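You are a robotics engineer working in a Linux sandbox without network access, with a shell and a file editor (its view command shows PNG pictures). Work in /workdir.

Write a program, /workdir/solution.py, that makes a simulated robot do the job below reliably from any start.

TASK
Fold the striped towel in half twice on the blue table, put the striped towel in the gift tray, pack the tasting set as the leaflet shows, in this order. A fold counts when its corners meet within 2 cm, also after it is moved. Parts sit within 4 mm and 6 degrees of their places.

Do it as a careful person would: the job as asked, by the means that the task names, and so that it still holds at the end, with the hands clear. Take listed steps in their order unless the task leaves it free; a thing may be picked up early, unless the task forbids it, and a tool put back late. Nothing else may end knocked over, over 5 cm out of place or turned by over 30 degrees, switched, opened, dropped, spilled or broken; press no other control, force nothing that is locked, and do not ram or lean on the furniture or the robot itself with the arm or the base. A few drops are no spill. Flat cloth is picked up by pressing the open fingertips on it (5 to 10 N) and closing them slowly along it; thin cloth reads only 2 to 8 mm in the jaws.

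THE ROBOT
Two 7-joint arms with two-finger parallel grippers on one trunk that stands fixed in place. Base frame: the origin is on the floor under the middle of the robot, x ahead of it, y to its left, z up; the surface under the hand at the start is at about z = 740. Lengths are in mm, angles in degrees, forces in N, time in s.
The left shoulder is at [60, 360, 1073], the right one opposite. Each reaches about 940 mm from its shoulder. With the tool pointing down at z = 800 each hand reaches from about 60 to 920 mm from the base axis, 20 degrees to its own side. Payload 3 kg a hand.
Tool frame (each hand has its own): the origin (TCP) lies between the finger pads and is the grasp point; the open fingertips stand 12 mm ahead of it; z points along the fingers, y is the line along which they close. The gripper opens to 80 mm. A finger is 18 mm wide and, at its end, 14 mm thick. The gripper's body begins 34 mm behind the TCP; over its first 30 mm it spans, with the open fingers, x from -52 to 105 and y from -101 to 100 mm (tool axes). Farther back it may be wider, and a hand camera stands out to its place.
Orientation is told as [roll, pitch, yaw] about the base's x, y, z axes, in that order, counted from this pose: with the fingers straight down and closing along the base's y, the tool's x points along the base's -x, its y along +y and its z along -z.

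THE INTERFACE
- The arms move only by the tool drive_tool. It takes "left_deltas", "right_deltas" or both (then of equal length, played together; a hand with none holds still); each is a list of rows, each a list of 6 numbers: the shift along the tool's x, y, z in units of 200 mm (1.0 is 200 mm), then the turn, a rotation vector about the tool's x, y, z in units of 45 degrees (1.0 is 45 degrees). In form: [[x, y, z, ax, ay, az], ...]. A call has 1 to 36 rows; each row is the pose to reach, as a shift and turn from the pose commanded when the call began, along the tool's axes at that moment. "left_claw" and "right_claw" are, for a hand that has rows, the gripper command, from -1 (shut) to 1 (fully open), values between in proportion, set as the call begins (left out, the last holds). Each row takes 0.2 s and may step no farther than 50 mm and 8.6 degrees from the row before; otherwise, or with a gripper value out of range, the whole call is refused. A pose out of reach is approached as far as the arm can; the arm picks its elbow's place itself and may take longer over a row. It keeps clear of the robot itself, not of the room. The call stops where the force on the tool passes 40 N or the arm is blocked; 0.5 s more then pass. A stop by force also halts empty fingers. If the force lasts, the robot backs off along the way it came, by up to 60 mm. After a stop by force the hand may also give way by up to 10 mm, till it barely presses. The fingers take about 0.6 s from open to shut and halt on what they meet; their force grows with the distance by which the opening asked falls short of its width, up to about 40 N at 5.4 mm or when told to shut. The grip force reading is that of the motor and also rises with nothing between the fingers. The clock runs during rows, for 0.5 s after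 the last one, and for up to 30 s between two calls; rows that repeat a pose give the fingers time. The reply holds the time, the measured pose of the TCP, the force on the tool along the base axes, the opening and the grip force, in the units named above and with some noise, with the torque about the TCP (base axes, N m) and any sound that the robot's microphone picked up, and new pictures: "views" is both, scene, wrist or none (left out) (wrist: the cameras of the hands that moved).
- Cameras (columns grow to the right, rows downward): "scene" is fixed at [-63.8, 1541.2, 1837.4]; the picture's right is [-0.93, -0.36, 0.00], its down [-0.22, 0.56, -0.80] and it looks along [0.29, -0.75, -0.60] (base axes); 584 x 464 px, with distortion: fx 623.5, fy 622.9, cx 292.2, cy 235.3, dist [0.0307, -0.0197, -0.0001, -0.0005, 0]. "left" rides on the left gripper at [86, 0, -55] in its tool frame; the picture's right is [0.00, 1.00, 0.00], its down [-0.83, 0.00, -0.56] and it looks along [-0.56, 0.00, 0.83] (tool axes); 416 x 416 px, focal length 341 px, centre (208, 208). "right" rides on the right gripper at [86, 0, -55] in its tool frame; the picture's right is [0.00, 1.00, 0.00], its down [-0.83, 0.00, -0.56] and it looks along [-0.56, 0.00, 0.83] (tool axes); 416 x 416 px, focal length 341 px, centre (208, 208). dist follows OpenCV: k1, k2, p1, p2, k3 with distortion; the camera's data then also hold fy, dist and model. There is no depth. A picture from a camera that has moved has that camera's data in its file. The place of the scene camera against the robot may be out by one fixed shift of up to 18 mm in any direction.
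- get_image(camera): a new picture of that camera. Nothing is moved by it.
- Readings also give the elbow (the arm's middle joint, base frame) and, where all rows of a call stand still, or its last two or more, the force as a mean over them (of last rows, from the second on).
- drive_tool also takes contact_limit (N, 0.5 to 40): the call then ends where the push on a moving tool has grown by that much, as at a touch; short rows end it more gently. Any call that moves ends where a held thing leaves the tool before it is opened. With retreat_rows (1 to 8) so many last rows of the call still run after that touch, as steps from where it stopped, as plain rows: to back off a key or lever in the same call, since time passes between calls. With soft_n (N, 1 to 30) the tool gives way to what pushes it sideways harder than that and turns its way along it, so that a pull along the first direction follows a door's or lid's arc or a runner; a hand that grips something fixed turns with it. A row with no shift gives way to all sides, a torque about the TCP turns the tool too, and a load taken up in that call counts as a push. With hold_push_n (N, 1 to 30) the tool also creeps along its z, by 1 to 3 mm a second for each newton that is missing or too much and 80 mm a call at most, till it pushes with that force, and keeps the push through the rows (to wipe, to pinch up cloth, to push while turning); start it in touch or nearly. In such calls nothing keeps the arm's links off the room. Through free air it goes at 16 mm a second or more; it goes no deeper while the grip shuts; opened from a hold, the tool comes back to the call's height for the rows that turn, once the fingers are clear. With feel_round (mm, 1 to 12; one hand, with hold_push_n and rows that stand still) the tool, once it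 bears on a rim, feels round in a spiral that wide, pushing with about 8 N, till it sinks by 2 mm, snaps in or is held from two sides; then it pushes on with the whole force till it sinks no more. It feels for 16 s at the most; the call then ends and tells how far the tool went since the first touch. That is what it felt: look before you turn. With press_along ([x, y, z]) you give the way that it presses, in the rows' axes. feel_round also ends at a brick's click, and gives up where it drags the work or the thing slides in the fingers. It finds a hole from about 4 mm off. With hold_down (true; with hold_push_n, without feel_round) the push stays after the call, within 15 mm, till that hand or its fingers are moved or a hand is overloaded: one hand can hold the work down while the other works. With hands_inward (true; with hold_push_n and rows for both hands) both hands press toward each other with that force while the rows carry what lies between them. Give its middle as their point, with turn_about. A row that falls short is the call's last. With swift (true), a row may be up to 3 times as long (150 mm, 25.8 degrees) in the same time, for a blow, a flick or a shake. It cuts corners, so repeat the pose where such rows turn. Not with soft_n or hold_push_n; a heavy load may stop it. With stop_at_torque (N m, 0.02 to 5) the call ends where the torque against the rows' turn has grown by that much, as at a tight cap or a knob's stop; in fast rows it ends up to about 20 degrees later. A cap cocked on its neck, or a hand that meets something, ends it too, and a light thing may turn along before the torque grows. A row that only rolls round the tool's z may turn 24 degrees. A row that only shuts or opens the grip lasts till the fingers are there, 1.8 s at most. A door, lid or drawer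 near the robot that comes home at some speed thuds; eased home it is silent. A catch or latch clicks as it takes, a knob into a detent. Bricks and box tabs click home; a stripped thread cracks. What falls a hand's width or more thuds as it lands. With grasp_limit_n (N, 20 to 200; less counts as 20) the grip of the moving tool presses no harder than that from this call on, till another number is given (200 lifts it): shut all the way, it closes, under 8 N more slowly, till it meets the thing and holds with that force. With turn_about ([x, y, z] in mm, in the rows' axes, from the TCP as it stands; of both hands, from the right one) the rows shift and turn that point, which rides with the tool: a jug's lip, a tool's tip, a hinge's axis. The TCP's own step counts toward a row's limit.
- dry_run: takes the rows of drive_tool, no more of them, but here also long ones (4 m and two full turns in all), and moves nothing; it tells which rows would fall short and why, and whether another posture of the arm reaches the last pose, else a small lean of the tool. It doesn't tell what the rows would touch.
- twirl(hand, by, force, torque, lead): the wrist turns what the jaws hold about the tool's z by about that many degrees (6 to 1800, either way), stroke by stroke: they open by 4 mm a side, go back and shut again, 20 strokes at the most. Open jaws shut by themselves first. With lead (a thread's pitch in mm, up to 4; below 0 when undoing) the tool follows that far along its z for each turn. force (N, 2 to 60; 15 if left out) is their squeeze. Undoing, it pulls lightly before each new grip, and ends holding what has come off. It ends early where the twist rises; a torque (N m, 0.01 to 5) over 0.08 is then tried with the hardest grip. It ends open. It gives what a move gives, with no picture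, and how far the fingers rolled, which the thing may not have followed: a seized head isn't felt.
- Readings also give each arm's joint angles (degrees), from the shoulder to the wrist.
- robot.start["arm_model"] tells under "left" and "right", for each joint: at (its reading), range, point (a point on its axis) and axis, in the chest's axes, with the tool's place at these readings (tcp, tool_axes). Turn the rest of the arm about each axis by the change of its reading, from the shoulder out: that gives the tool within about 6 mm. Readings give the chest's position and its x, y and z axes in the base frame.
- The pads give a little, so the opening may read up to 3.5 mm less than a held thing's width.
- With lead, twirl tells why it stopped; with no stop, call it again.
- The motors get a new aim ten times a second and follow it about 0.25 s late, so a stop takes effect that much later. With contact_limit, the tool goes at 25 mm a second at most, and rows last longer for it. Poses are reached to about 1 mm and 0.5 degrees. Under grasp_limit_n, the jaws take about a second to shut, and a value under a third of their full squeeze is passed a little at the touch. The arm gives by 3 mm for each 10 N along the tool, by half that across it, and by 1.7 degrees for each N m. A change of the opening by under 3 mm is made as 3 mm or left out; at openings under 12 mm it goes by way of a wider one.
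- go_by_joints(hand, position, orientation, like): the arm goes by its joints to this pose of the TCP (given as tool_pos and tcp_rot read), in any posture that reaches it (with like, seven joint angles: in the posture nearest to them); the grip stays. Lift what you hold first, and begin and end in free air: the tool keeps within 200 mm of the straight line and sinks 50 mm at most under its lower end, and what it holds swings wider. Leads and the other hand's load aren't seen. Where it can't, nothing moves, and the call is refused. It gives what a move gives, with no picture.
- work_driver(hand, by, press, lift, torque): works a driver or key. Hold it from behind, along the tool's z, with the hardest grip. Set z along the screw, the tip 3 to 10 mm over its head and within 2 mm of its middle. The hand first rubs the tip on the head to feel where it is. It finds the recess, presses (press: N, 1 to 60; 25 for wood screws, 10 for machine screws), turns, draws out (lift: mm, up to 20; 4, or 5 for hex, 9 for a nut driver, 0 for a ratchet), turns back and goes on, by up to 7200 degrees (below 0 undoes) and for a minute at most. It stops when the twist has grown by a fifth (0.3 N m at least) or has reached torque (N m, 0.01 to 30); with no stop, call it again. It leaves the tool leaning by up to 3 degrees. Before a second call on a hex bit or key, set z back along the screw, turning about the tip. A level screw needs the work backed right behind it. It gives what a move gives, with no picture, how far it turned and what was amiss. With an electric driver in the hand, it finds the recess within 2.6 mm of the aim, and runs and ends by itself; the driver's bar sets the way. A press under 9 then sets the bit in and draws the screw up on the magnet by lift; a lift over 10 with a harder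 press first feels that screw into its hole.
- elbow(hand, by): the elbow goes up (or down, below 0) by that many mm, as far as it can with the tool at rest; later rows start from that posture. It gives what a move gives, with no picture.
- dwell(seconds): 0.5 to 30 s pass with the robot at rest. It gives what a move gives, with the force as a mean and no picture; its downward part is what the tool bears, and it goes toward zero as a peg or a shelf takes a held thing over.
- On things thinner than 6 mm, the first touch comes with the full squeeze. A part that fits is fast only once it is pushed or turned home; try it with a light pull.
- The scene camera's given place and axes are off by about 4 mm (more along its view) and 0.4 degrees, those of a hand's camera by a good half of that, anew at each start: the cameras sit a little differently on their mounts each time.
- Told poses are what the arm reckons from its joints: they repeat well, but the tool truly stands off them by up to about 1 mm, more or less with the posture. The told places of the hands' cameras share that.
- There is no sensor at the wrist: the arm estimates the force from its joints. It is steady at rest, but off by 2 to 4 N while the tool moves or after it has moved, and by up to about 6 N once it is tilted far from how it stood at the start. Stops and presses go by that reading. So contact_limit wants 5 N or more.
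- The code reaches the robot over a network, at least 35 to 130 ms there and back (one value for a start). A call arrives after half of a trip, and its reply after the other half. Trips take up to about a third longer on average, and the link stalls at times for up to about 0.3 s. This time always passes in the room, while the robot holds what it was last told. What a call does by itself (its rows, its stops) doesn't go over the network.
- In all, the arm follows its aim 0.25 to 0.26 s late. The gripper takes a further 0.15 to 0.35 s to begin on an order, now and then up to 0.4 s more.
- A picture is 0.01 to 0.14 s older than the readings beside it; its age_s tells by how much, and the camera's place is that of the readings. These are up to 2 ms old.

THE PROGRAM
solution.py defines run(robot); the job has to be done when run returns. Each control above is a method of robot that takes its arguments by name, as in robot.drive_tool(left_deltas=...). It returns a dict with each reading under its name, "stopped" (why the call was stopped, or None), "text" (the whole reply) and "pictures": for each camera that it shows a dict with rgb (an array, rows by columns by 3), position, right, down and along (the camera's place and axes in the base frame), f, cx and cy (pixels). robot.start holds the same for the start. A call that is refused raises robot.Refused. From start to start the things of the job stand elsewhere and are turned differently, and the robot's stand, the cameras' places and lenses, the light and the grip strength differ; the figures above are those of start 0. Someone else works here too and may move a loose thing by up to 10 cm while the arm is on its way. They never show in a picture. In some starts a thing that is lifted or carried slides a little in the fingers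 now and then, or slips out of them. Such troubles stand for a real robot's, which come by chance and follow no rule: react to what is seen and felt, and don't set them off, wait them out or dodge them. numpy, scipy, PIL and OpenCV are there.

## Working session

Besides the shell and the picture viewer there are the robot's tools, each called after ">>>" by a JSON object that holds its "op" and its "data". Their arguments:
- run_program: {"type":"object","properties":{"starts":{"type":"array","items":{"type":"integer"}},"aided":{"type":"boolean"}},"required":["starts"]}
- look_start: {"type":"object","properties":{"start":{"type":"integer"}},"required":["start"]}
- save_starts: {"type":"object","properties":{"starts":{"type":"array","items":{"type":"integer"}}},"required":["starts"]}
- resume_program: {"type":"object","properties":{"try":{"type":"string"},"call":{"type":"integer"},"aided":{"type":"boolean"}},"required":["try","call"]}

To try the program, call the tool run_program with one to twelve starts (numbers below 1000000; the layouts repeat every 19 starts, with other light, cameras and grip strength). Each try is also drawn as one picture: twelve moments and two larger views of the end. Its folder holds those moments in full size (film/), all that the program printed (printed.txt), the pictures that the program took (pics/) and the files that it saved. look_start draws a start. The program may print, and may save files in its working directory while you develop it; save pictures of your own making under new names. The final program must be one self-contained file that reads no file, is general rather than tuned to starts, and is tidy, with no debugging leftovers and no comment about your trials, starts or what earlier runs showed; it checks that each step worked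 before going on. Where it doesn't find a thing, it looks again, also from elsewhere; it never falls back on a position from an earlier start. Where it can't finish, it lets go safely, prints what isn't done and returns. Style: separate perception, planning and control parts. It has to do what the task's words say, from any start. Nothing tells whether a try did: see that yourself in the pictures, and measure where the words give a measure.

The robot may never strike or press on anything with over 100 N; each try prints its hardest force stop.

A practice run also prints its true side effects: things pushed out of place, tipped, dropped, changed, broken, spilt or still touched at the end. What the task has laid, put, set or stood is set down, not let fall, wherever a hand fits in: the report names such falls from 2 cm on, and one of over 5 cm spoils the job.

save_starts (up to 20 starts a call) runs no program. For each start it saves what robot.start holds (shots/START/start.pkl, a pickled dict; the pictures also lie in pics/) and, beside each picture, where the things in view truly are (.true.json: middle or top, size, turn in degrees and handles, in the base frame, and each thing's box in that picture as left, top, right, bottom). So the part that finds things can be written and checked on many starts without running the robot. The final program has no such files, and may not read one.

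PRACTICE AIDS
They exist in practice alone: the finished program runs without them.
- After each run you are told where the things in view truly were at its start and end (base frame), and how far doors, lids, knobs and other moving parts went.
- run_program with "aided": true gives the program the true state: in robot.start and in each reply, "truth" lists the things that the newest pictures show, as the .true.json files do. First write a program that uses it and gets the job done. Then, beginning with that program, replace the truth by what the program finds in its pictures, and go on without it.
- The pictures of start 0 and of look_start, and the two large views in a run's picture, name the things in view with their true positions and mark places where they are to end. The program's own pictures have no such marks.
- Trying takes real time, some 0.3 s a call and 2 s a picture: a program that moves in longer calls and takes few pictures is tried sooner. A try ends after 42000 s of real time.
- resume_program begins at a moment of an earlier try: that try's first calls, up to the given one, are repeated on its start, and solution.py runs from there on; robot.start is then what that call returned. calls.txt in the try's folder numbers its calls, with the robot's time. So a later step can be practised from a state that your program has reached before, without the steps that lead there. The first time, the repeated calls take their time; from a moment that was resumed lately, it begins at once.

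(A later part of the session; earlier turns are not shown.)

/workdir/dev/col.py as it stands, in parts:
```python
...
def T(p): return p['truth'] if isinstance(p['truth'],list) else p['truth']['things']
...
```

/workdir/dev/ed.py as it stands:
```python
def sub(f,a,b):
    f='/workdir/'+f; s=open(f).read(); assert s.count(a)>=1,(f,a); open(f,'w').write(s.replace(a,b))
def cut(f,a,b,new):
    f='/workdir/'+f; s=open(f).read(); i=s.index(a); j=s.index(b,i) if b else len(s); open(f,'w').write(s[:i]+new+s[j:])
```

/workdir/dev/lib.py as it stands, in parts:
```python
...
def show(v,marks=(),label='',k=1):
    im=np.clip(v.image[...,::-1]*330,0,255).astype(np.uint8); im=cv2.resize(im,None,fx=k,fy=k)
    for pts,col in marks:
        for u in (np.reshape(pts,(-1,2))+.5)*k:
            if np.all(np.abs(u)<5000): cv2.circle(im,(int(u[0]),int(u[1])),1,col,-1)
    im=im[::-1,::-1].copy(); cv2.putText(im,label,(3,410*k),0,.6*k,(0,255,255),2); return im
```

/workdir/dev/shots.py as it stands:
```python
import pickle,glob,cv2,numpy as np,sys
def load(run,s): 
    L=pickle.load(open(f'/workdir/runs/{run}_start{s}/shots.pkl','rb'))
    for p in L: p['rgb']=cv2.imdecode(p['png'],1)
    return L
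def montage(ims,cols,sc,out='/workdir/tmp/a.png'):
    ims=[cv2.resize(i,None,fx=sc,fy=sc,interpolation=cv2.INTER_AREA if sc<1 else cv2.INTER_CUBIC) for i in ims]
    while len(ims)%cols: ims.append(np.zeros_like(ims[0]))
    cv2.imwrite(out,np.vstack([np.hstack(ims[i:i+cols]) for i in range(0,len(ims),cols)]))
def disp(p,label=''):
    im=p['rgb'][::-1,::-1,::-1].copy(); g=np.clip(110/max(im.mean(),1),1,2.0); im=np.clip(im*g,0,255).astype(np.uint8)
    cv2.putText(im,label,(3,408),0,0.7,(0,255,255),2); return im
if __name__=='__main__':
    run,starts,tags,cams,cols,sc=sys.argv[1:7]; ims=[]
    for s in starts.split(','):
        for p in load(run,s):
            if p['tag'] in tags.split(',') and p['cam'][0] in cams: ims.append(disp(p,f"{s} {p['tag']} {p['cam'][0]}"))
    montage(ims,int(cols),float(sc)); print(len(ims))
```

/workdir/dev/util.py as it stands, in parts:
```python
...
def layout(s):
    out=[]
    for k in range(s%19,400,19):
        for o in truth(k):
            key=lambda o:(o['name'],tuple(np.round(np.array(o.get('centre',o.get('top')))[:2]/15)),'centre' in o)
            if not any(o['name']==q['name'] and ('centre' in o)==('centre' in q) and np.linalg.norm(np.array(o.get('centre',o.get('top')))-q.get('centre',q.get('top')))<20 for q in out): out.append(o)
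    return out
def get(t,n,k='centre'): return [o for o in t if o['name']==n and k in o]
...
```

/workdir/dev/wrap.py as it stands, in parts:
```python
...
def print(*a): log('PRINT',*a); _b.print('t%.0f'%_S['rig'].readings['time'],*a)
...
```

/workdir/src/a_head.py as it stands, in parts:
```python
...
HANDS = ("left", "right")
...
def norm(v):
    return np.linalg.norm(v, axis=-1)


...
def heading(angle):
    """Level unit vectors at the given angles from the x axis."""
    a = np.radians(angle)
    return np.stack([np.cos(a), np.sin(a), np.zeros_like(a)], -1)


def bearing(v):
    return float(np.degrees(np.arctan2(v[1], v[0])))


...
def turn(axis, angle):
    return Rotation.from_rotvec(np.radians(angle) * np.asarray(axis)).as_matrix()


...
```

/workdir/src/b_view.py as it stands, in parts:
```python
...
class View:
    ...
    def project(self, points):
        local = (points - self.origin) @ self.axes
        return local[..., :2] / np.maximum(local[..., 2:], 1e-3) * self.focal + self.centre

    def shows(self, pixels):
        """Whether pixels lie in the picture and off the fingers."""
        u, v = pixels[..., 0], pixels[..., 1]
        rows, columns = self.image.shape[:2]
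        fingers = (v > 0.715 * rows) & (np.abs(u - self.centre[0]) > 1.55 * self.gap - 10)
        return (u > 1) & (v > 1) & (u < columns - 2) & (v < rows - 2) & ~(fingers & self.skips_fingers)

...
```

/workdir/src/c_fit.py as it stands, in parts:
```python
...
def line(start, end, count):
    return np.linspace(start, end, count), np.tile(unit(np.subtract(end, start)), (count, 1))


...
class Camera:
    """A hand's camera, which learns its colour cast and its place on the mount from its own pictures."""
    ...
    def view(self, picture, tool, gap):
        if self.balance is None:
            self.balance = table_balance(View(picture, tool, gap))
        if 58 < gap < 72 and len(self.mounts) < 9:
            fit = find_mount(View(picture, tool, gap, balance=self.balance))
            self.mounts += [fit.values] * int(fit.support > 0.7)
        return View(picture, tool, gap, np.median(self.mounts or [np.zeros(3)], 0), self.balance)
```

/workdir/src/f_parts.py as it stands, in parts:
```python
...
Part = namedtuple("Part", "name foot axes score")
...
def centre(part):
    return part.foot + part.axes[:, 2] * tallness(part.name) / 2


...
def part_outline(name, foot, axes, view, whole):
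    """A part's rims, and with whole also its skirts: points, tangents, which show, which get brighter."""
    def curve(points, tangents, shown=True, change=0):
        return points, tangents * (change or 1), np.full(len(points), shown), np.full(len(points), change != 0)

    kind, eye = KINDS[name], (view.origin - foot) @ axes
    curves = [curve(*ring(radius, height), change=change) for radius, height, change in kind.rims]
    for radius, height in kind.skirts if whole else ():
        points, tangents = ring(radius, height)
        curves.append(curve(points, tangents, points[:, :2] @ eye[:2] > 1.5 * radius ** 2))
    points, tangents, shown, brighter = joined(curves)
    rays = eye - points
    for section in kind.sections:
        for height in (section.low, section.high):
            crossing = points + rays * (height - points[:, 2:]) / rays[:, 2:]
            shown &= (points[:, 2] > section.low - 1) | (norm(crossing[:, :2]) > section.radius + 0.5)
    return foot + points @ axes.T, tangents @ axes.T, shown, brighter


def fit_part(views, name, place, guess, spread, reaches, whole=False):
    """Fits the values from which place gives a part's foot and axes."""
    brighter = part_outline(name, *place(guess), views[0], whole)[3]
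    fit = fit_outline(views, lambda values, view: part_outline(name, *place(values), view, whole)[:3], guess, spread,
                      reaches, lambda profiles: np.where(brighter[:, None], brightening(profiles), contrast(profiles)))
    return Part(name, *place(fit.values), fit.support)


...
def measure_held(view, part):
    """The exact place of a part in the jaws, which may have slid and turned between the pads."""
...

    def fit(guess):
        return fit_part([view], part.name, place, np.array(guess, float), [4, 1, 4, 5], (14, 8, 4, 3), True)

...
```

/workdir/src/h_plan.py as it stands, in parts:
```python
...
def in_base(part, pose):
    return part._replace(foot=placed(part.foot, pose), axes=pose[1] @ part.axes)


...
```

View /workdir/runs/023_start4/film.png

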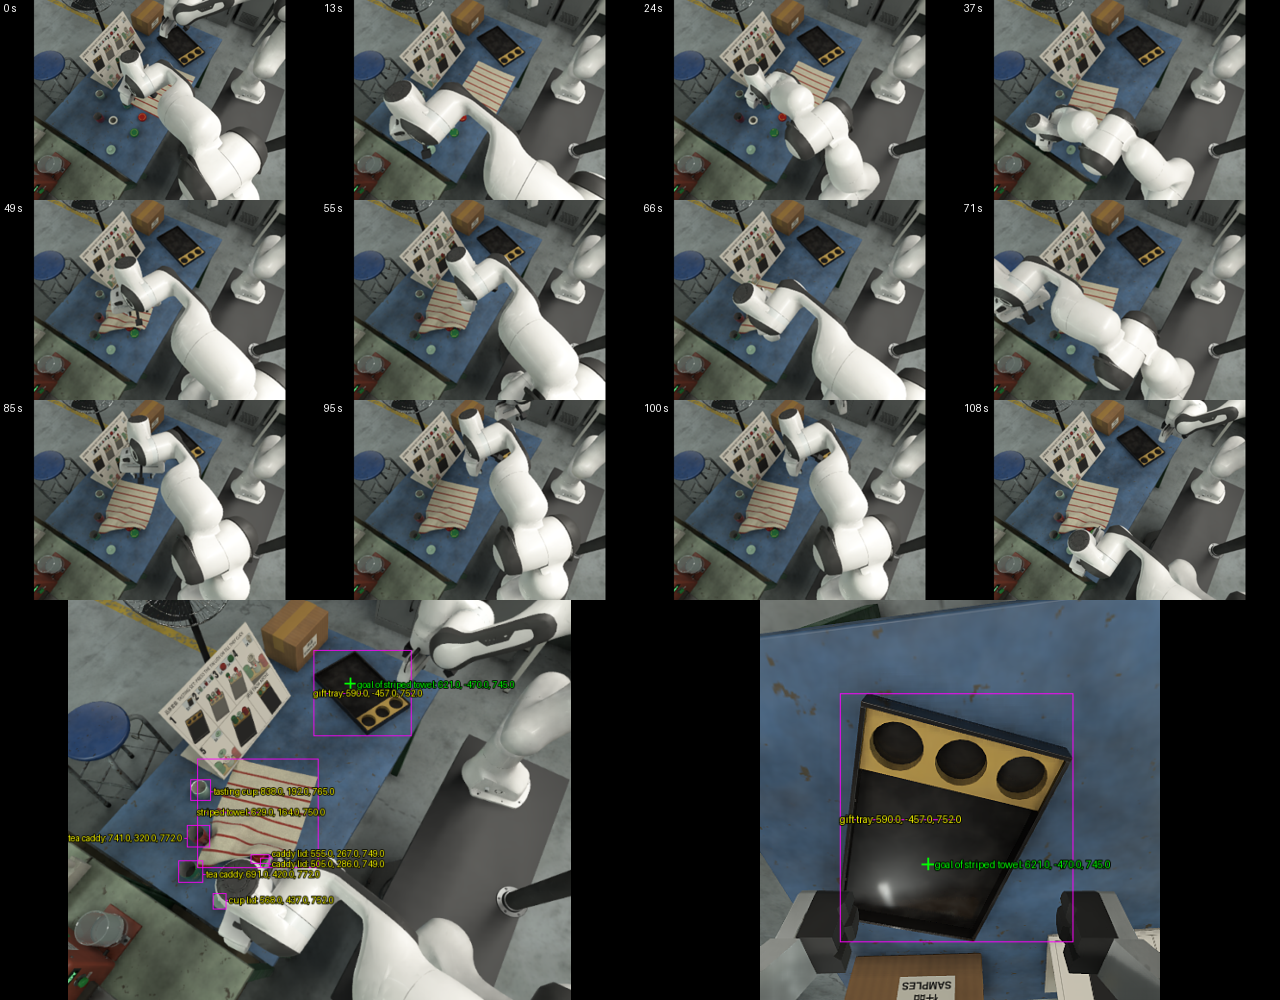

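View /workdir/tmp/a.png

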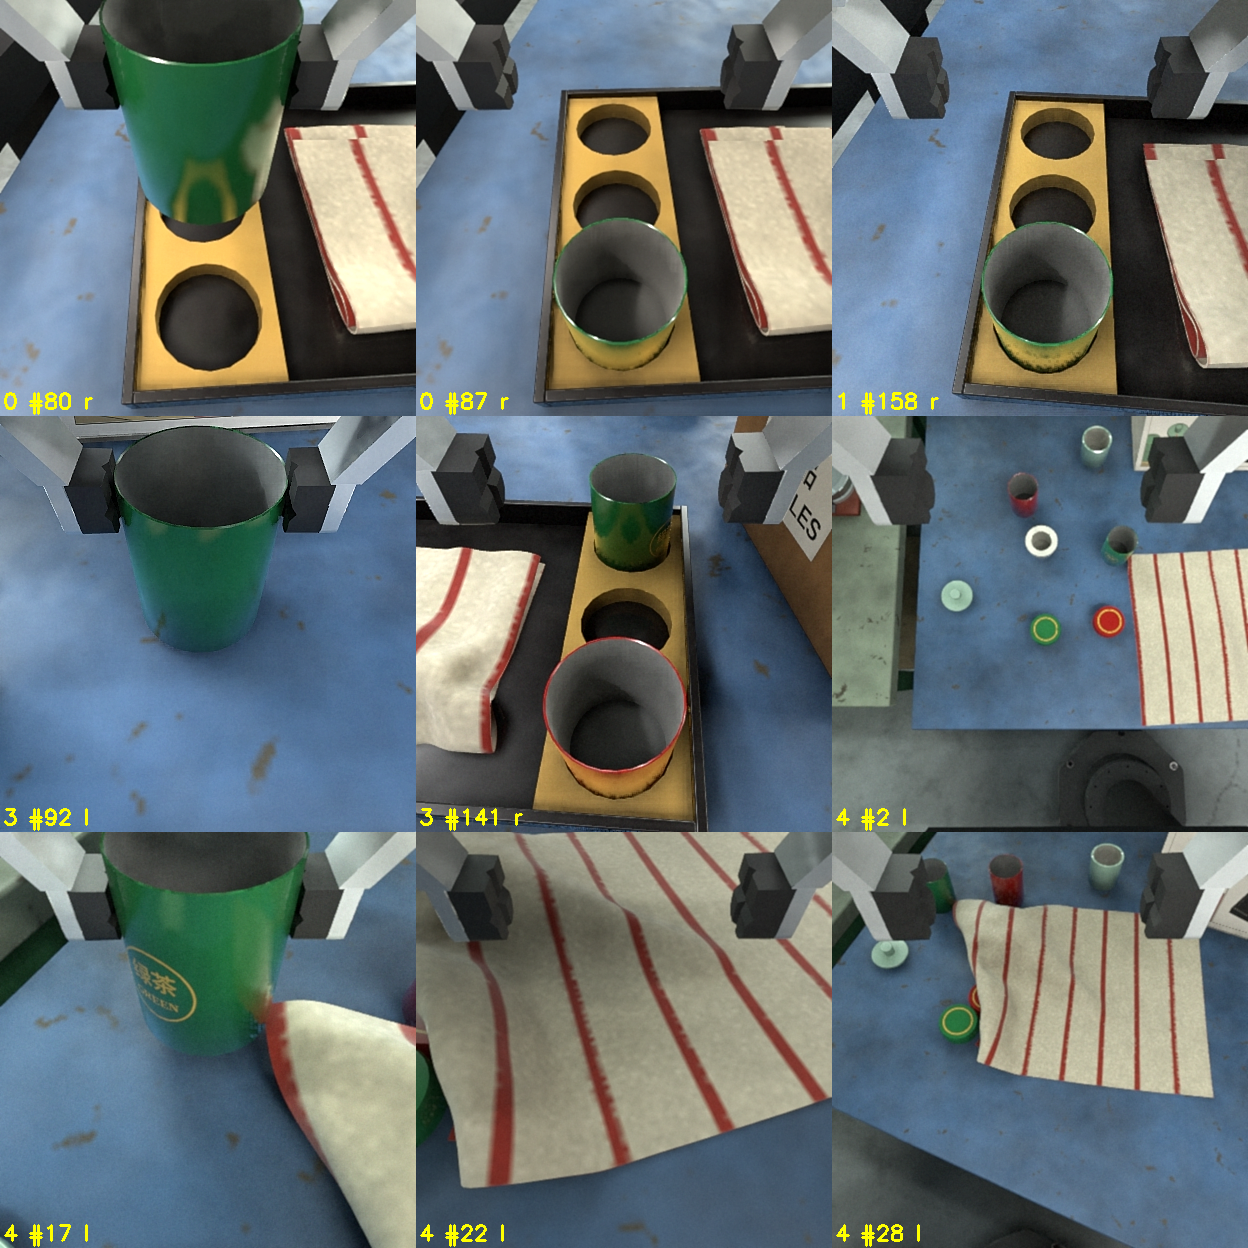

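```bash
cd /workdir && ls runs/023_start4 runs/023_start4/film; sed -n 15,30p runs/023_start4/calls.txt | cut -c1-200; cat > tmp/v2.py <<'E'
exec(open('/workdir/dev/lib.py').read())
for p in load('023',4):
    t=T(p)
    print(p['call'],p['cam'],p['time'],[(o['name'],o['centre'],o.get('own_corners')) for o in t if o['name'] in('striped towel','caddy lid','cup infuser')])
E
python3 tmp/v2.py | cut -c1-400
```

```text
runs/023_start4:
calls.txt
film
film.png
log.txt
pics
printed.txt
shots.pkl
solution.py

runs/023_start4/film:
00_0s.png
01_13s.png
02_24s.png
03_37s.png
04_49s.png
05_55s.png
06_66s.png
07_71s.png
08_85s.png
09_95s.png
10_100s.png
11_108s.png
15 31.9 s drive_tool
16 34.7 s drive_tool
17 35.5 s drive_tool
18 37.4 s drive_tool
19 38.4 s drive_tool
20 39.6 s drive_tool
21 42.7 s drive_tool
22 43.5 s drive_tool
23 45.2 s drive_tool
24 46.4 s drive_tool
25 49.2 s drive_tool
26 50.0 s drive_tool
27 54.0 s drive_tool
28 54.8 s drive_tool
29 60.6 s drive_tool
30 61.4 s drive_tool
2 right 2.6 [('striped towel', [505.0, -68.0, 741.0], [[346.0, 121.0, 741.0], [368.0, -273.0, 742.0], [664.0, -257.0, 741.0], [643.0, 135.0, 744.0]]), ('cup infuser', [656.0, 290.0, 760.0], None), ('caddy lid', [508.0, 283.0, 749.0], None), ('caddy lid', [522.0, 174.0, 749.0], None)]
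2 left 2.6 [('striped towel', [505.0, -68.0, 741.0], [[346.0, 121.0, 741.0], [368.0, -273.0, 742.0], [664.0, -257.0, 741.0], [643.0, 135.0, 744.0]]), ('cup infuser', [656.0, 290.0, 760.0], None), ('caddy lid', [508.0, 283.0, 749.0], None), ('caddy lid', [522.0, 174.0, 749.0], None)]
4 right 5.6 [('striped towel', [505.0, -68.0, 741.0], [[346.0, 121.0, 741.0], [368.0, -273.0, 742.0], [664.0, -257.0, 741.0], [643.0, 135.0, 744.0]]), ('cup infuser', [656.0, 290.0, 760.0], None), ('caddy lid', [508.0, 283.0, 749.0], None), ('caddy lid', [522.0, 174.0, 749.0], None)]
4 left 5.6 [('striped towel', [505.0, -68.0, 741.0], [[346.0, 121.0, 741.0], [368.0, -273.0, 742.0], [664.0, -257.0, 741.0], [643.0, 135.0, 744.0]]), ('cup infuser', [656.0, 290.0, 760.0], None), ('caddy lid', [508.0, 283.0, 749.0], None), ('caddy lid', [522.0, 174.0, 749.0], None)]
6 right 9.0 [('striped towel', [505.0, -68.0, 741.0], [[346.0, 121.0, 741.0], [368.0, -273.0, 742.0], [664.0, -257.0, 741.0], [643.0, 135.0, 744.0]]), ('cup infuser', [656.0, 290.0, 760.0], None), ('caddy lid', [508.0, 283.0, 749.0], None), ('caddy lid', [522.0, 174.0, 749.0], None)]
6 left 9.0 [('striped towel', [505.0, -68.0, 741.0], [[346.0, 121.0, 741.0], [368.0, -273.0, 742.0], [664.0, -257.0, 741.0], [643.0, 135.0, 744.0]]), ('cup infuser', [656.0, 290.0, 760.0], None), ('caddy lid', [508.0, 283.0, 749.0], None), ('caddy lid', [522.0, 174.0, 749.0], None)]
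8 right 13.4 [('striped towel', [505.0, -68.0, 741.0], [[346.0, 121.0, 741.0], [368.0, -273.0, 742.0], [664.0, -257.0, 741.0], [643.0, 135.0, 744.0]]), ('cup infuser', [656.0, 290.0, 760.0], None), ('caddy lid', [508.0, 283.0, 749.0], None), ('caddy lid', [522.0, 174.0, 749.0], None)]
8 left 13.4 [('striped towel', [505.0, -68.0, 741.0], [[346.0, 121.0, 741.0], [368.0, -273.0, 742.0], [664.0, -257.0, 741.0], [643.0, 135.0, 744.0]]), ('cup infuser', [656.0, 290.0, 760.0], None), ('caddy lid', [508.0, 283.0, 749.0], None), ('caddy lid', [522.0, 174.0, 749.0], None)]
10 left 25.1 [('striped towel', [505.0, -68.0, 741.0], [[346.0, 121.0, 741.0], [368.0, -273.0, 742.0], [664.0, -257.0, 741.0], [643.0, 135.0, 744.0]]), ('cup infuser', [656.0, 290.0, 760.0], None), ('caddy lid', [508.0, 283.0, 749.0], None), ('caddy lid', [522.0, 174.0, 749.0], None)]
12 left 27.3 [('striped towel', [505.0, -68.0, 741.0], [[346.0, 121.0, 741.0], [368.0, -273.0, 742.0], [664.0, -257.0, 741.0], [643.0, 135.0, 744.0]]), ('cup infuser', [656.0, 290.0, 760.0], None), ('caddy lid', [508.0, 283.0, 749.0], None), ('caddy lid', [522.0, 174.0, 749.0], None)]
17 left 35.5 [('striped towel', [628.0, 163.0, 750.0], [[488.0, 254.0, 741.0], [541.0, -62.0, 742.0], [808.0, 23.0, 741.0], [698.0, 398.0, 759.0]]), ('cup infuser', [656.0, 290.0, 760.0], None), ('caddy lid', [505.0, 286.0, 749.0], None), ('caddy lid', [555.0, 267.0, 749.0], None)]
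22 left 43.5 [('striped towel', [629.0, 164.0, 750.0], [[488.0, 254.0, 741.0], [541.0, -60.0, 742.0], [808.0, 23.0, 741.0], [697.0, 398.0, 744.0]]), ('cup infuser', [656.0, 290.0, 760.0], None), ('caddy lid', [505.0, 286.0, 749.0], None), ('caddy lid', [555.0, 267.0, 749.0], None)]
26 left 50.0 [('striped towel', [629.0, 164.0, 750.0], [[488.0, 254.0, 741.0], [541.0, -60.0, 742.0], [808.0, 23.0, 741.0], [697.0, 398.0, 744.0]]), ('cup infuser', [656.0, 290.0, 760.0], None), ('caddy lid', [505.0, 286.0, 749.0], None), ('caddy lid', [555.0, 267.0, 749.0], None)]
28 left 54.8 [('striped towel', [629.0, 164.0, 750.0], [[488.0, 254.0, 741.0], [541.0, -60.0, 742.0], [808.0, 23.0, 741.0], [697.0, 398.0, 744.0]]), ('cup infuser', [656.0, 290.0, 760.0], None), ('caddy lid', [505.0, 286.0, 749.0], None), ('caddy lid', [555.0, 267.0, 749.0], None)]
30 left 61.4 [('striped towel', [629.0, 164.0, 750.0], [[488.0, 254.0, 741.0], [541.0, -60.0, 742.0], [808.0, 23.0, 741.0], [697.0, 398.0, 744.0]]), ('cup infuser', [656.0, 290.0, 760.0], None), ('caddy lid', [505.0, 286.0, 749.0], None), ('caddy lid', [555.0, 267.0, 749.0], None)]
32 left 66.0 [('striped towel', [629.0, 164.0, 750.0], [[488.0, 254.0, 741.0], [541.0, -60.0, 742.0], [808.0, 23.0, 741.0], [697.0, 398.0, 744.0]]), ('cup infuser', [656.0, 290.0, 760.0], None), ('caddy lid', [505.0, 286.0, 749.0], None), ('caddy lid', [555.0, 267.0, 749.0], None)]
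34 left 72.1 [('striped towel', [629.0, 164.0, 750.0], [[488.0, 254.0, 741.0], [541.0, -60.0, 742.0], [808.0, 23.0, 741.0], [697.0, 398.0, 744.0]]), ('cup infuser', [656.0, 290.0, 760.0], None), ('caddy lid', [505.0, 286.0, 749.0], None), ('caddy lid', [555.0, 267.0, 749.0], None)]
36 left 76.6 [('striped towel', [629.0, 164.0, 750.0], [[488.0, 254.0, 741.0], [541.0, -60.0, 742.0], [808.0, 23.0, 741.0], [697.0, 398.0, 744.0]]), ('cup infuser', [656.0, 290.0, 760.0], None), ('caddy lid', [505.0, 286.0, 749.0], None), ('caddy lid', [555.0, 267.0, 749.0], None)]
38 left 85.3 [('striped towel', [629.0, 164.0, 750.0], [[488.0, 254.0, 741.0], [541.0, -60.0, 742.0], [808.0, 23.0, 741.0], [697.0, 398.0, 744.0]]), ('cup infuser', [656.0, 290.0, 760.0], None), ('caddy lid', [505.0, 286.0, 749.0], None), ('caddy lid', [555.0, 267.0, 749.0], None)]
40 left 89.7 [('striped towel', [629.0, 164.0, 750.0], [[488.0, 254.0, 741.0], [541.0, -60.0, 742.0], [808.0, 23.0, 741.0], [697.0, 398.0, 744.0]]), ('cup infuser', [656.0, 290.0, 760.0], None), ('caddy lid', [505.0, 286.0, 749.0], None), ('caddy lid', [555.0, 267.0, 749.0], None)]
42 right 95.5 [('striped towel', [629.0, 164.0, 750.0], [[488.0, 254.0, 741.0], [541.0, -60.0, 742.0], [808.0, 23.0, 741.0], [697.0, 398.0, 744.0]]), ('cup infuser', [656.0, 290.0, 760.0], None), ('caddy lid', [505.0, 286.0, 749.0], None), ('caddy lid', [555.0, 267.0, 749.0], None)]
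44 right 100.2 [('striped towel', [629.0, 164.0, 750.0], [[488.0, 254.0, 741.0], [541.0, -60.0, 742.0], [808.0, 23.0, 741.0], [697.0, 398.0, 744.0]]), ('cup infuser', [656.0, 290.0, 760.0], None), ('caddy lid', [505.0, 286.0, 749.0], None), ('caddy lid', [555.0, 267.0, 749.0], None)]
```

```bash
cd /workdir && cat dev/util.py | head -40; cat > tmp/v3.py <<'E'
exec(open('/workdir/dev/lib.py').read())
for s in range(19):
    t=layout(s); tw=get(t,'striped towel')[0]
    c=np.array(tw['own_corners'])[:,:2].astype(np.float32)
    out=[]
    for o in t:
        if o['name'] in('tasting cup','cup infuser','cup lid','tea caddy','caddy lid'):
            d=-cv2.pointPolygonTest(c,tuple(map(float,o['centre'][:2])),True)
            if d<60: out.append((o['name'],round(d),o['centre']))
    print(s,[z for z in np.array(tw['own_corners'])[:,2]],out)
E
python3 tmp/v3.py
```

```text
import pickle,json,numpy as np,cv2,glob
def truth(s):
    out=[]
    for f in sorted(glob.glob(f'/workdir/shots/{s}/pics/*.true.json')):
        for o in json.load(open(f))['things']:
            o={k:v for k,v in o.items() if k!='box'}
            if o not in out: out.append(o)
    return out
def layout(s):
    out=[]
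    for k in range(s%19,400,19):
        for o in truth(k):
            key=lambda o:(o['name'],tuple(np.round(np.array(o.get('centre',o.get('top')))[:2]/15)),'centre' in o)
            if not any(o['name']==q['name'] and ('centre' in o)==('centre' in q) and np.linalg.norm(np.array(o.get('centre',o.get('top')))-q.get('centre',q.get('top')))<20 for q in out): out.append(o)
    return out
def get(t,n,k='centre'): return [o for o in t if o['name']==n and k in o]
def start(s): return pickle.load(open(f'/workdir/shots/{s}/start.pkl','rb'))
def top(p,z,x0=-200,x1=1000,y0=-700,y1=700,sc=.5):
    xs=np.arange(x1,x0,-1/sc); ys=np.arange(y1,y0,-1/sc)
    X,Y=np.meshgrid(xs,ys,indexing='ij'); P=np.stack([X,Y,np.full_like(X,z)],-1)-p['position']
    d=P@np.array(p['along']); u=P@np.array(p['right'])/d*p['f']+p['cx']; v=P@np.array(p['down'])/d*p['f']+p['cy']
    u[d<=0]=-5
    return cv2.remap(p['rgb'],u.astype('f4'),v.astype('f4'),1)[...,::-1].copy()
0 [np.float64(741.0), np.float64(742.0), np.float64(741.0), np.float64(741.0)] [('cup infuser', 48, [612.0, 256.0, 760.0]), ('caddy lid', 55, [309.0, 261.0, 749.0])]
1 [np.float64(741.0), np.float64(742.0), np.float64(741.0), np.float64(741.0)] []
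2 [np.float64(741.0), np.float64(742.0), np.float64(741.0), np.float64(741.0)] [('caddy lid', 56, [517.0, 330.0, 749.0])]
3 [np.float64(741.0), np.float64(742.0), np.float64(741.0), np.float64(741.0)] [('caddy lid', 46, [466.0, 153.0, 749.0])]
4 [np.float64(741.0), np.float64(742.0), np.float64(741.0), np.float64(744.0)] [('tea caddy', 23, [648.0, 157.0, 772.0]), ('caddy lid', 45, [522.0, 174.0, 749.0])]
5 [np.float64(741.0), np.float64(742.0), np.float64(741.0), np.float64(741.0)] [('caddy lid', 19, [405.0, 253.0, 749.0])]
6 [np.float64(741.0), np.float64(742.0), np.float64(741.0), np.float64(741.0)] []
7 [np.float64(741.0), np.float64(742.0), np.float64(741.0), np.float64(741.0)] [('caddy lid', 40, [455.0, 197.0, 749.0])]
8 [np.float64(741.0), np.float64(742.0), np.float64(741.0), np.float64(741.0)] [('cup lid', 47, [366.0, 265.0, 752.0]), ('caddy lid', 51, [563.0, 264.0, 749.0])]
9 [np.float64(741.0), np.float64(742.0), np.float64(741.0), np.float64(741.0)] []
10 [np.float64(741.0), np.float64(742.0), np.float64(741.0), np.float64(741.0)] [('caddy lid', 55, [523.0, 284.0, 749.0])]
11 [np.float64(741.0), np.float64(742.0), np.float64(741.0), np.float64(741.0)] [('caddy lid', 55, [394.0, 333.0, 749.0])]
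12 [np.float64(741.0), np.float64(742.0), np.float64(741.0), np.float64(741.0)] [('tea caddy', 46, [659.0, 204.0, 772.0]), ('cup lid', 43, [553.0, 200.0, 752.0]), ('caddy lid', 53, [393.0, 209.0, 749.0])]
13 [np.float64(741.0), np.float64(742.0), np.float64(741.0), np.float64(741.0)] [('caddy lid', 45, [513.0, 123.0, 749.0])]
14 [np.float64(741.0), np.float64(742.0), np.float64(741.0), np.float64(741.0)] [('tea caddy', 51, [398.0, 208.0, 772.0])]
15 [np.float64(741.0), np.float64(742.0), np.float64(741.0), np.float64(741.0)] [('cup infuser', 48, [653.0, -71.0, 760.0])]
16 [np.float64(741.0), np.float64(742.0), np.float64(741.0), np.float64(741.0)] [('tea caddy', 45, [489.0, 216.0, 772.0])]
17 [np.float64(741.0), np.float64(742.0), np.float64(741.0), np.float64(741.0)] []
18 [np.float64(741.0), np.float64(742.0), np.float64(741.0), np.float64(741.0)] [('tea caddy', 42, [800.0, 193.0, 772.0]), ('tasting cup', 42, [650.0, 299.0, 765.0])]
```

```bash
cd /workdir && cat dev/ed.py && cat > tmp/v4.py <<'E'
exec(open('/workdir/dev/lib.py').read())
import time
def dviews(run,s):
    cams={h:Camera() for h in HANDS}; out=[]
    for p in load(run,s):
        v=cams[p['cam']].view(p,p['tcp'],p['gap']); v.p=p; v.truth=T(p) if p['truth'] else None; out.append(v)
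    return out
for s in (3,13):
  for v in dviews('023',s):
    p=v.p
    if p['cam'] in p['held']:
        held=Part(*p['held'][p['cam']]); part=in_base(held,v.tool)
        position,rotation=v.tool
        def place(values):
            swing = turn(rotation[:, 1], values[3])
            return position + rotation @ values[:3] + swing @ (part.foot - position), swing @ part.axes
        t0=time.time(); res=[]
        for x in (0,-8,8):
          for z in (0,7,14):
            for sw in (0,-12,12):
                r=fit_part([v], part.name, place, np.array((x,0,z,sw), float), [4, 1, 4, 5], (14, 8, 4, 3), True)
                o=min([o for o in v.truth if 'centre' in o and o['size'][0]<60],key=lambda o:norm(np.array(o['centre'])-centre(r)))
                res.append((round(r.score,2),round(norm(np.array(o['centre'])-centre(r)),1)))
        bad=[r for r in res if r[1]>3.5]; good=[r for r in res if r[1]<=3.5]
        print(s,p['call'],held.name,'first',res[0],'best good',max(good,default=None),len(good),'best bad',max(bad,default=None),'%.1fs'%(time.time()-t0))
E
python3 tmp/v4.py 2>&1 | sed 's/np.float64//g'
```

```text
def sub(f,a,b):
    f='/workdir/'+f; s=open(f).read(); assert s.count(a)>=1,(f,a); open(f,'w').write(s.replace(a,b))
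def cut(f,a,b,new):
    f='/workdir/'+f; s=open(f).read(); i=s.index(a); j=s.index(b,i) if b else len(s); open(f,'w').write(s[:i]+new+s[j:])
Traceback (most recent call last):
  File "/workdir/tmp/v4.py", line 22, in <module>
    o=min([o for o in v.truth if 'centre' in o and o['size'][0]<60],key=lambda o:norm(np.array(o['centre'])-centre(r)))
                                                   ~^^^^^^^^
KeyError: 'size'
```

```bash
cd /workdir && sed -i "s/if 'centre' in o and o\['size'\]/if 'centre' in o and 'size' in o and o['size']/" tmp/v4.py && python3 - <<'E'
s=open('/workdir/tmp/v4.py').read()
i=s.index('def dviews'); j=s.index('for s in (3,13)')
open('/workdir/dev/lib.py','a').write(s[i:j]+"def truepart(v,c): return min([o for o in v.truth if 'centre' in o and 'size' in o and o['size'][0]<60],key=lambda o:norm(np.array(o['centre'])-c))\n")
E
python3 tmp/v4.py 2>&1 | sed 's/np.float64//g'
```

```text
3 15 cup first ((0.77), (2.4)) best good ((0.88), (1.4)) 5 best bad ((0.53), (6.9)) 0.2s
3 27 red lid first ((1.0), (0.8)) best good ((1.0), (0.8)) 7 best bad ((0.56), (3.8)) 0.2s
3 92 green caddy first ((0.42), (14.1)) best good ((0.75), (0.5)) 3 best bad ((0.71), (18.5)) 0.1s
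3 105 green caddy first ((1.0), (0.6)) best good ((1.0), (0.6)) 3 best bad ((0.98), (8.4)) 0.1s
3 121 red caddy first ((0.98), (0.7)) best good ((0.98), (0.7)) 4 best bad ((0.98), (8.3)) 0.1s
3 134 red caddy first ((0.97), (0.7)) best good ((0.97), (0.7)) 2 best bad ((0.95), (7.4)) 0.1s
13 15 red caddy first ((0.95), (0.2)) best good ((0.95), (0.2)) 2 best bad ((0.93), (8.1)) 0.1s
13 27 cup first ((0.57), (2.4)) best good ((0.61), (1.9)) 11 best bad ((0.43), (10.4)) 0.2s
13 41 red lid first ((0.9), (0.3)) best good ((0.9), (0.6)) 4 best bad ((0.42), (8.6)) 0.2s
13 105 green caddy first ((0.82), (0.6)) best good ((0.82), (0.6)) 3 best bad ((0.83), (8.2)) 0.1s
13 118 green caddy first ((0.95), (1.4)) best good ((0.95), (1.4)) 2 best bad ((0.65), (9.3)) 0.1s
13 134 red caddy first ((1.0), (0.5)) best good ((1.0), (0.5)) 2 best bad ((1.0), (8.3)) 0.1s
13 148 red caddy first ((1.0), (0.6)) best good ((1.0), (0.6)) 3 best bad ((1.0), (8.0)) 0.1s
13 164 cup first ((0.96), (0.5)) best good ((0.96), (0.5)) 5 best bad ((0.65), (5.7)) 0.2s
13 178 cup first ((0.61), (1.4)) best good ((0.61), (1.4)) 9 best bad ((0.37), (9.5)) 0.2s
13 194 green lid first ((0.92), (0.4)) best good ((0.92), (0.6)) 6 best bad ((0.52), (3.8)) 0.2s
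13 207 green lid first ((0.6), (1.0)) best good ((0.61), (1.0)) 5 best bad ((0.35), (4.8)) 0.2s
13 228 red lid first ((1.0), (0.8)) best good ((1.0), (0.8)) 5 best bad ((0.54), (4.2)) 0.2s
13 242 red lid first ((1.0), (0.6)) best good ((1.0), (0.7)) 6 best bad ((0.58), (3.7)) 0.2s
13 263 infuser first ((0.99), (0.8)) best good ((0.99), (0.8)) 8 best bad ((0.41), (7.6)) 0.2s
13 277 infuser first ((0.8), (1.3)) best good ((0.8), (1.5)) 8 best bad ((0.46), (15.0)) 0.2s
13 293 cup lid first ((0.84), (0.7)) best good ((0.86), (0.8)) 8 best bad ((0.66), (5.3)) 0.2s
13 306 cup lid first ((0.81), (3.6)) best good ((0.8), (3.5)) 1 best bad ((0.88), (4.4)) 0.2s
```

```bash
cd /workdir && python3 - <<'E'
exec(open('dev/ed.py').read())
sub('src/f_parts.py','''        curves.append(curve(points, tangents, points[:, :2] @ eye[:2] > 1.5 * radius ** 2))
''','''        curves.append(curve(points, tangents, points[:, :2] @ eye[:2] > 1.5 * radius ** 2))
    body = kind.sections[0]
    for side in (1, -1) if whole and body.high > 30 else ():
        flank = body.radius * heading(bearing(eye) + side * np.degrees(np.arccos(min(body.radius / norm(eye[:2]), 1))))
        curves.append(curve(*line(flank + Z * 6, flank + Z * (body.high - 12), 16)))
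''')
sub('src/f_parts.py',"with whole also its skirts:","with whole also its skirts and flanks:")
E
cat > tmp/v5.py <<'E'
exec(open('/workdir/dev/lib.py').read())
for s in (0,1,3,4,6,13):
  for v in dviews('023',s):
    p=v.p
    if p['cam'] in p['held']:
        held=Part(*p['held'][p['cam']]); part=in_base(held,v.tool)
        position,rotation=v.tool
        def place(values):
            swing = turn(rotation[:, 1], values[3])
            return position + rotation @ values[:3] + swing @ (part.foot - position), swing @ part.axes
        def err(r): return (np.array(truepart(v,centre(r))['centre'])-centre(r))@rotation
        res=[]
        for x in (0,-6,6,-12,12):
          for z in (0,6,12,-5):
            for sw in (0,-12,12):
                r=fit_part([v], part.name, place, np.array((x,0,z,sw), float), [4, 1, 4, 5], (14, 8, 4, 3), True)
                res.append((round(r.score,2),round(norm(err(r)),1)))
                if len(res)==1: first=r
        tight=fit_part([v], part.name, place, np.zeros(4), [.7, 1, .5, 1], (8, 4, 3), True)
        bad=[r for r in res if r[1]>3.5]; good=[r for r in res if r[1]<=3.5]
        print(s,p['call'],held.name,'none',err(part).round(1),'tight %.2f'%tight.score,err(tight).round(1),'loose %.2f'%first.score,err(first).round(1),'good',max(good,default=None),len(good),'bad',max(bad,default=None))
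E
python3 tmp/v5.py 2>&1 | sed 's/np.float64//g'
```

```text
0 67 green caddy none [-1.1 -0.4  0. ] tight 0.88 [-0.6 -0.4  0.1] loose 0.90 [-0.2 -0.4 -0.4] good ((0.9), (0.6)) 13 bad ((0.88), (5.2))
0 80 green caddy none [ 0.  -0.2  0.3] tight 0.92 [ 0.3 -0.8  0.3] loose 0.92 [ 0.4 -0.8  0.2] good ((0.92), (1.1)) 11 bad ((0.75), (11.7))
1 15 green caddy none [-0.9 -0.9  0.3] tight 0.67 [-0.8 -0.7  0.2] loose 0.69 [ 0.6 -1.1 -1.6] good ((0.69), (2.1)) 7 bad ((0.67), (6.3))
1 27 red caddy none [-0.1 -0.4 -0.3] tight 0.83 [-0.1 -0.3 -0.4] loose 0.84 [ 0.5 -0.3 -1.2] good ((0.87), (2.9)) 14 bad ((0.71), (4.2))
1 39 cup none [-0.2 -0.4  0. ] tight 0.80 [-0.  -0.9  0.1] loose 0.78 [ 1.2 -0.9 -1.7] good ((0.8), (1.3)) 23 bad ((0.66), (4.9))
1 51 red lid none [ 0.  -0.9 -0. ] tight 0.81 [ 0.2 -1.8  0.1] loose 0.81 [ 0.2 -1.8  0.1] good ((0.81), (1.8)) 13 bad ((0.53), (8.6))
1 73 infuser none [-0.5 -0.6 -0.5] tight 0.90 [-0.6 -1.1 -0.6] loose 0.90 [-0.6 -1.1 -0.6] good ((0.9), (1.4)) 22 bad ((0.48), (8.3))
1 136 green caddy none [-0.8 -0.3  0.2] tight 0.66 [-0.5  0.1  0.3] loose 0.61 [ 1.6 -0.3 -2.3] good ((0.64), (2.7)) 10 bad ((0.75), (5.2))
1 151 green caddy none [ 1.7  0.1 -0.1] tight 0.95 [ 1.4  0.5 -0.1] loose 0.95 [1.1 0.5 0.3] good ((0.95), (1.9)) 12 bad ((0.61), (13.4))
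3 15 cup none [0.4 0.4 0.2] tight 0.84 [0.6 0.5 0.1] loose 0.85 [ 1.5  0.5 -1.4] good ((0.88), (1.9)) 37 bad ((0.47), (5.9))
3 27 red lid none [-0.3  0.5 -0.3] tight 1.00 [-0.5  0.5 -0.4] loose 1.00 [-0.5  0.5 -0.4] good ((1.0), (0.8)) 14 bad ((0.57), (3.8))
3 92 green caddy none [-5.2  1.2 13.5] tight 0.08 [-5.9  1.5 13.3] loose 0.41 [-3.6  0.3  5.4] good ((0.75), (0.5)) 17 bad ((0.49), (5.6))
3 105 green caddy none [ 0.4 -0.1 -0.3] tight 0.95 [ 0.5 -0.3 -0.1] loose 0.97 [ 0.3 -0.3  0.1] good ((0.98), (0.7)) 13 bad ((0.72), (14.5))
3 121 red caddy none [ 0.   0.5 -0.2] tight 0.98 [-0.   0.6 -0.3] loose 0.98 [ 0.1  0.6 -0.5] good ((0.98), (2.2)) 24 bad ((0.73), (4.1))
3 134 red caddy none [0.4 0.4 0.3] tight 0.97 [-0.   0.4  0.3] loose 0.97 [-0.3  0.4  0.6] good ((0.97), (0.7)) 12 bad ((0.62), (6.1))
4 17 green caddy none [ 0.  -1.  -0.3] tight 0.77 [ 0.  -1.3 -0.4] loose 0.78 [ 0.6 -1.3 -1.1] good ((0.78), (2.2)) 10 bad ((0.79), (5.3))
6 15 red caddy none [0.4 0.8 0. ] tight 1.00 [-0.1  0.7 -0.3] loose 1.00 [-0.   0.7 -0.4] good ((1.0), (1.5)) 22 bad ((0.67), (8.8))
13 15 red caddy none [0.  0.4 0.1] tight 0.97 [ 0.   0.2 -0.1] loose 0.98 [ 0.5  0.1 -0.7] good ((0.98), (0.8)) 15 bad ((0.72), (12.8))
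13 27 cup none [-0.2 -0.5  1. ] tight 0.46 [-0.  -0.2  1.2] loose 0.48 [-0.8  0.3  1.7] good ((0.59), (2.6)) 32 bad ((0.52), (4.0))
13 41 red lid none [-0.4  0.  -0.4] tight 0.90 [ 0.1  0.1 -0.1] loose 0.90 [ 0.2  0.2 -0.2] good ((0.9), (0.7)) 14 bad ((0.52), (6.7))
13 105 green caddy none [0.1 0.3 0.2] tight 0.78 [-0.5  0.4 -0.1] loose 0.79 [ 0.3  0.2 -1.2] good ((0.79), (1.3)) 12 bad ((0.76), (5.6))
13 118 green caddy none [-1.  -1.1 -0.3] tight 0.92 [-0.6 -1.2 -0.1] loose 0.92 [-0.5 -1.2 -0.3] good ((0.94), (1.7)) 11 bad ((0.53), (16.7))
13 134 red caddy none [-0.3 -0.1 -0.3] tight 1.00 [ 0.  -0.1 -0.3] loose 1.00 [ 0.5 -0.1 -1. ] good ((1.0), (1.8)) 14 bad ((0.81), (12.4))
13 148 red caddy none [-0.5  0.2 -0.4] tight 0.95 [-0.2 -0.4 -0.4] loose 0.98 [ 0.2 -0.4 -0.9] good ((0.98), (1.0)) 10 bad ((0.67), (11.9))
13 164 cup none [ 0.3 -0.3 -0.4] tight 0.79 [ 0.5 -0.3 -0.3] loose 0.73 [ 1.2 -0.2 -1.4] good ((0.73), (1.8)) 11 bad ((0.66), (4.5))
13 178 cup none [ 0.7 -1.  -0.6] tight 0.51 [ 0.8 -1.   0. ] loose 0.49 [-3.   0.4  3.7] good ((0.55), (2.8)) 21 bad ((0.57), (7.1))
13 194 green lid none [ 0.2  0.1 -0.1] tight 0.92 [ 0.  -0.1 -0.3] loose 0.92 [ 0.1 -0.1 -0.3] good ((0.92), (0.6)) 14 bad ((0.54), (3.6))
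13 207 green lid none [-0.5 -0.8  0.4] tight 0.60 [-0.2 -0.9  0.5] loose 0.60 [-0.1 -0.9  0.4] good ((0.6), (1.1)) 10 bad ((0.53), (11.1))
13 228 red lid none [-0.1 -0.2 -0.5] tight 1.00 [-0.1 -0.1 -0.7] loose 1.00 [ 0.1 -0.1 -0.8] good ((1.0), (0.8)) 12 bad ((0.54), (4.1))
13 242 red lid none [-1.4  0.8 -0. ] tight 1.00 [-0.8 -0.3  0. ] loose 1.00 [-0.5 -0.3 -0.2] good ((1.0), (0.7)) 14 bad ((0.58), (3.7))
13 263 infuser none [ 0.6 -0.6  0.6] tight 0.93 [ 0.6 -0.4  0.2] loose 0.93 [ 0.7 -0.4  0.1] good ((0.94), (0.8)) 20 bad ((0.52), (3.8))
13 277 infuser none [ 0.5 -1.  -0.4] tight 0.82 [ 0.5 -1.2 -0.4] loose 0.82 [ 0.5 -1.2 -0.3] good ((0.83), (1.4)) 20 bad ((0.49), (4.0))
13 293 cup lid none [-0.8  0.3  0.4] tight 0.86 [-0.2  0.4  0.7] loose 0.84 [0.4 0.4 0.3] good ((0.87), (0.8)) 19 bad ((0.67), (5.3))
13 306 cup lid none [-1.1 -1.1 -0.1] tight 0.72 [-0.5 -1.3  0.2] loose 0.81 [ 1.9 -0.8 -3. ] good ((0.81), (3.1)) 4 bad ((0.89), (4.3))
```

```bash
cd /workdir && python3 - <<'E'
exec(open('dev/ed.py').read())
cut('src/f_parts.py','    def fit(guess):\n',None,'''    def fit(guess, spread):
        return fit_part([view], part.name, place, np.array(guess, float), spread, (14, 8, 4, 3), True)

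    firm = fit((0, 0, 0, 0), [1.0, 1.0, 0.7, 1.5])
    slid = max((fit((x, 0, z, swing), [3, 1, 3, 5]) for x in (0, -6, 6, -12, 12) for z in (0, 6, 12, -5) for swing in (0, -12, 12)),
               key=lambda each: each.score)
    return slid if slid.score > firm.score + 0.22 else firm
''')
E
cat > tmp/v6.py <<'E'
exec(open('/workdir/dev/lib.py').read())
import collections
R=collections.defaultdict(list)
offs=[(0,0),(2,0),(-2,0),(0,2),(4,0),(-4,0),(0,4),(-2,3),(3,3),(-4,6),(4,6),(0,9),(8,0),(-8,0)]
for s in (0,3,13):
  for v in dviews('023',s):
    p=v.p
    if p['cam'] in p['held'] and (s,p['call'])!=(3,92) and (s!=13 or p['call']>140):
        held=Part(*p['held'][p['cam']]); rotation=v.tool[1]
        for o in offs:
            part=in_base(held._replace(foot=held.foot-(o[0],0,o[1])),v.tool)
            r=measure_held(v,part)
            e=(np.array(truepart(v,centre(r))['centre'])-centre(r))@rotation
            R[o].append((held.name,e,norm(r.foot-part.foot)))
for o in offs: print(o,' '.join('%s%.1f/%.0f'%(n.split()[-1][:2],e[0],m) for n,e,m in R[o]))
E
time python3 tmp/v6.py 2>&1 | sed 's/np.float64//g'
```

```text
(0, 0) ca-0.6/1 ca0.3/1 cu0.6/0 li-0.5/0 ca0.4/0 ca-0.0/0 ca-0.1/1 ca-0.2/1 cu0.6/0 cu0.5/1 li0.1/0 li-0.2/0 li-0.0/0 li-0.7/1 in0.6/1 in0.5/0 li-0.1/1 li2.6/5
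(2, 0) ca-0.1/1 ca0.7/2 cu1.1/2 li-0.2/2 ca0.9/2 ca0.3/2 ca0.3/3 ca0.2/2 cu0.9/2 cu1.1/2 li0.4/2 li0.3/1 li0.3/2 li-0.4/1 in0.7/2 in0.7/2 li0.2/1 li0.4/1
(-2, 0) ca-1.1/3 ca-0.1/2 cu0.2/2 li-0.8/2 ca0.1/2 ca-0.4/2 ca-0.4/1 ca-0.7/2 cu0.1/2 cu-0.0/2 li-0.3/1 li-0.8/2 li-0.4/2 li-1.2/3 in0.5/2 in0.3/2 li-0.7/2 li2.9/7
(0, 2) ca-1.6/1 ca-0.5/1 cu1.6/4 li-0.9/2 ca-0.3/1 ca-0.9/1 ca-0.9/1 ca-1.2/1 cu-0.4/1 cu-0.2/1 li-0.4/2 li-1.1/1 li-0.5/2 li-1.4/2 in0.4/2 in0.2/2 li-0.9/1 li-1.5/1
(4, 0) ca0.4/3 ca1.2/3 cu1.5/4 li0.2/3 ca1.5/4 ca0.7/4 ca0.9/4 ca0.7/3 cu1.4/3 cu1.9/4 li0.7/4 li0.9/3 li0.6/3 li-0.1/3 in0.8/4 in0.9/4 li0.7/2 li1.2/2
(-4, 0) ca-1.5/4 ca0.5/5 cu1.4/5 li-1.2/3 ca-0.3/4 ca-0.8/4 ca-0.8/3 ca-1.1/4 cu-0.3/4 cu-0.8/3 li-0.7/3 li-2.1/3 li-0.9/3 li-2.0/4 in0.3/4 in0.1/3 li-1.2/3 li2.5/8
(0, 4) ca2.2/8 ca-0.0/4 cu1.5/6 li-1.7/4 ca0.4/4 ca0.0/4 ca-0.3/4 ca0.3/5 cu1.2/5 cu-1.4/3 li0.5/5 li-2.9/3 li-1.2/4 li-2.4/3 in0.8/5 in-0.3/3 li0.8/5 li2.1/8
(-2, 3) ca-2.6/2 ca-1.6/2 cu1.1/5 li-2.0/2 ca-1.3/1 ca-1.9/1 ca-1.8/1 ca-2.1/1 cu-1.3/1 cu-2.0/1 li-1.5/2 li-3.3/1 li-1.6/2 li-2.8/2 in-0.1/3 in-0.4/2 li0.9/5 li2.0/8
(3, 3) ca1.4/6 ca0.6/4 cu1.2/5 li-0.4/4 ca0.8/4 ca0.0/4 ca-0.0/5 ca0.9/5 cu0.5/4 cu0.8/4 li0.5/4 li-0.3/4 li0.1/4 li-0.8/4 in0.7/5 in0.4/4 li-0.7/4 li2.0/6
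(-4, 6) ca2.1/11 ca0.5/8 cu1.4/9 li-0.6/7 ca0.4/7 ca-0.4/7 ca-0.5/6 ca0.3/8 cu0.4/7 cu-3.6/1 li0.4/8 li-6.6/3 li-0.2/7 li-0.6/8 in0.7/8 in0.4/7 li0.8/9 li2.6/12
(4, 6) ca0.7/8 ca0.7/7 cu1.4/8 li-0.4/7 ca0.5/7 ca0.3/8 ca0.1/8 ca0.5/8 cu0.7/7 cu-4.0/7 li0.4/7 li-0.2/7 li-0.0/7 li-0.4/7 in0.7/8 in0.5/7 li0.8/6 li2.2/9
(0, 9) ca-0.2/10 ca0.1/9 cu1.5/10 li-0.5/9 ca0.5/9 ca0.1/9 ca-0.4/8 ca0.5/10 cu0.4/9 cu-7.2/5 li0.0/9 li-0.2/9 li0.0/9 li-0.6/9 in0.7/10 in0.5/9 li0.8/9 li2.3/12
(8, 0) ca1.9/7 ca0.5/8 cu1.5/7 li-0.2/8 ca0.4/8 ca0.6/8 ca-0.1/9 ca0.3/8 cu0.3/8 cu5.4/5 li0.6/8 li-0.0/8 li0.1/8 li-0.5/7 in0.8/8 in0.7/8 li0.9/6 li2.6/6
(-8, 0) ca0.0/9 ca0.2/8 cu1.4/9 li-0.7/8 ca0.6/8 ca0.1/8 ca-0.4/7 ca-0.1/8 cu0.7/8 cu-4.5/4 li-0.2/8 li-0.3/8 li-0.3/8 li-0.8/9 in0.7/8 in0.7/8 li0.6/10 li2.1/11
real	2m19.900s
user	2m19.552s
sys	0m1.012s
```

```bash
cd /workdir && cat > tmp/v7.py <<'E'
exec(open('/workdir/dev/lib.py').read())
ims=[]
for v in dviews('023',13):
    p=v.p
    if p['call'] in (293,306,178,27):
        held=Part(*p['held'][p['cam']]); part=in_base(held,v.tool)
        pts,_,sh,_=part_outline(part.name,part.foot,part.axes,v,True)
        u=v.project(pts[sh]); u=u[v.shows(u)]
        im=show(v,[(u,(0,0,255))],str(p['call']),2)
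        ims.append(im[0:520,140:690])
montage(ims,2,1.0)
E
python3 tmp/v7.py
```

```text
(no output)
```

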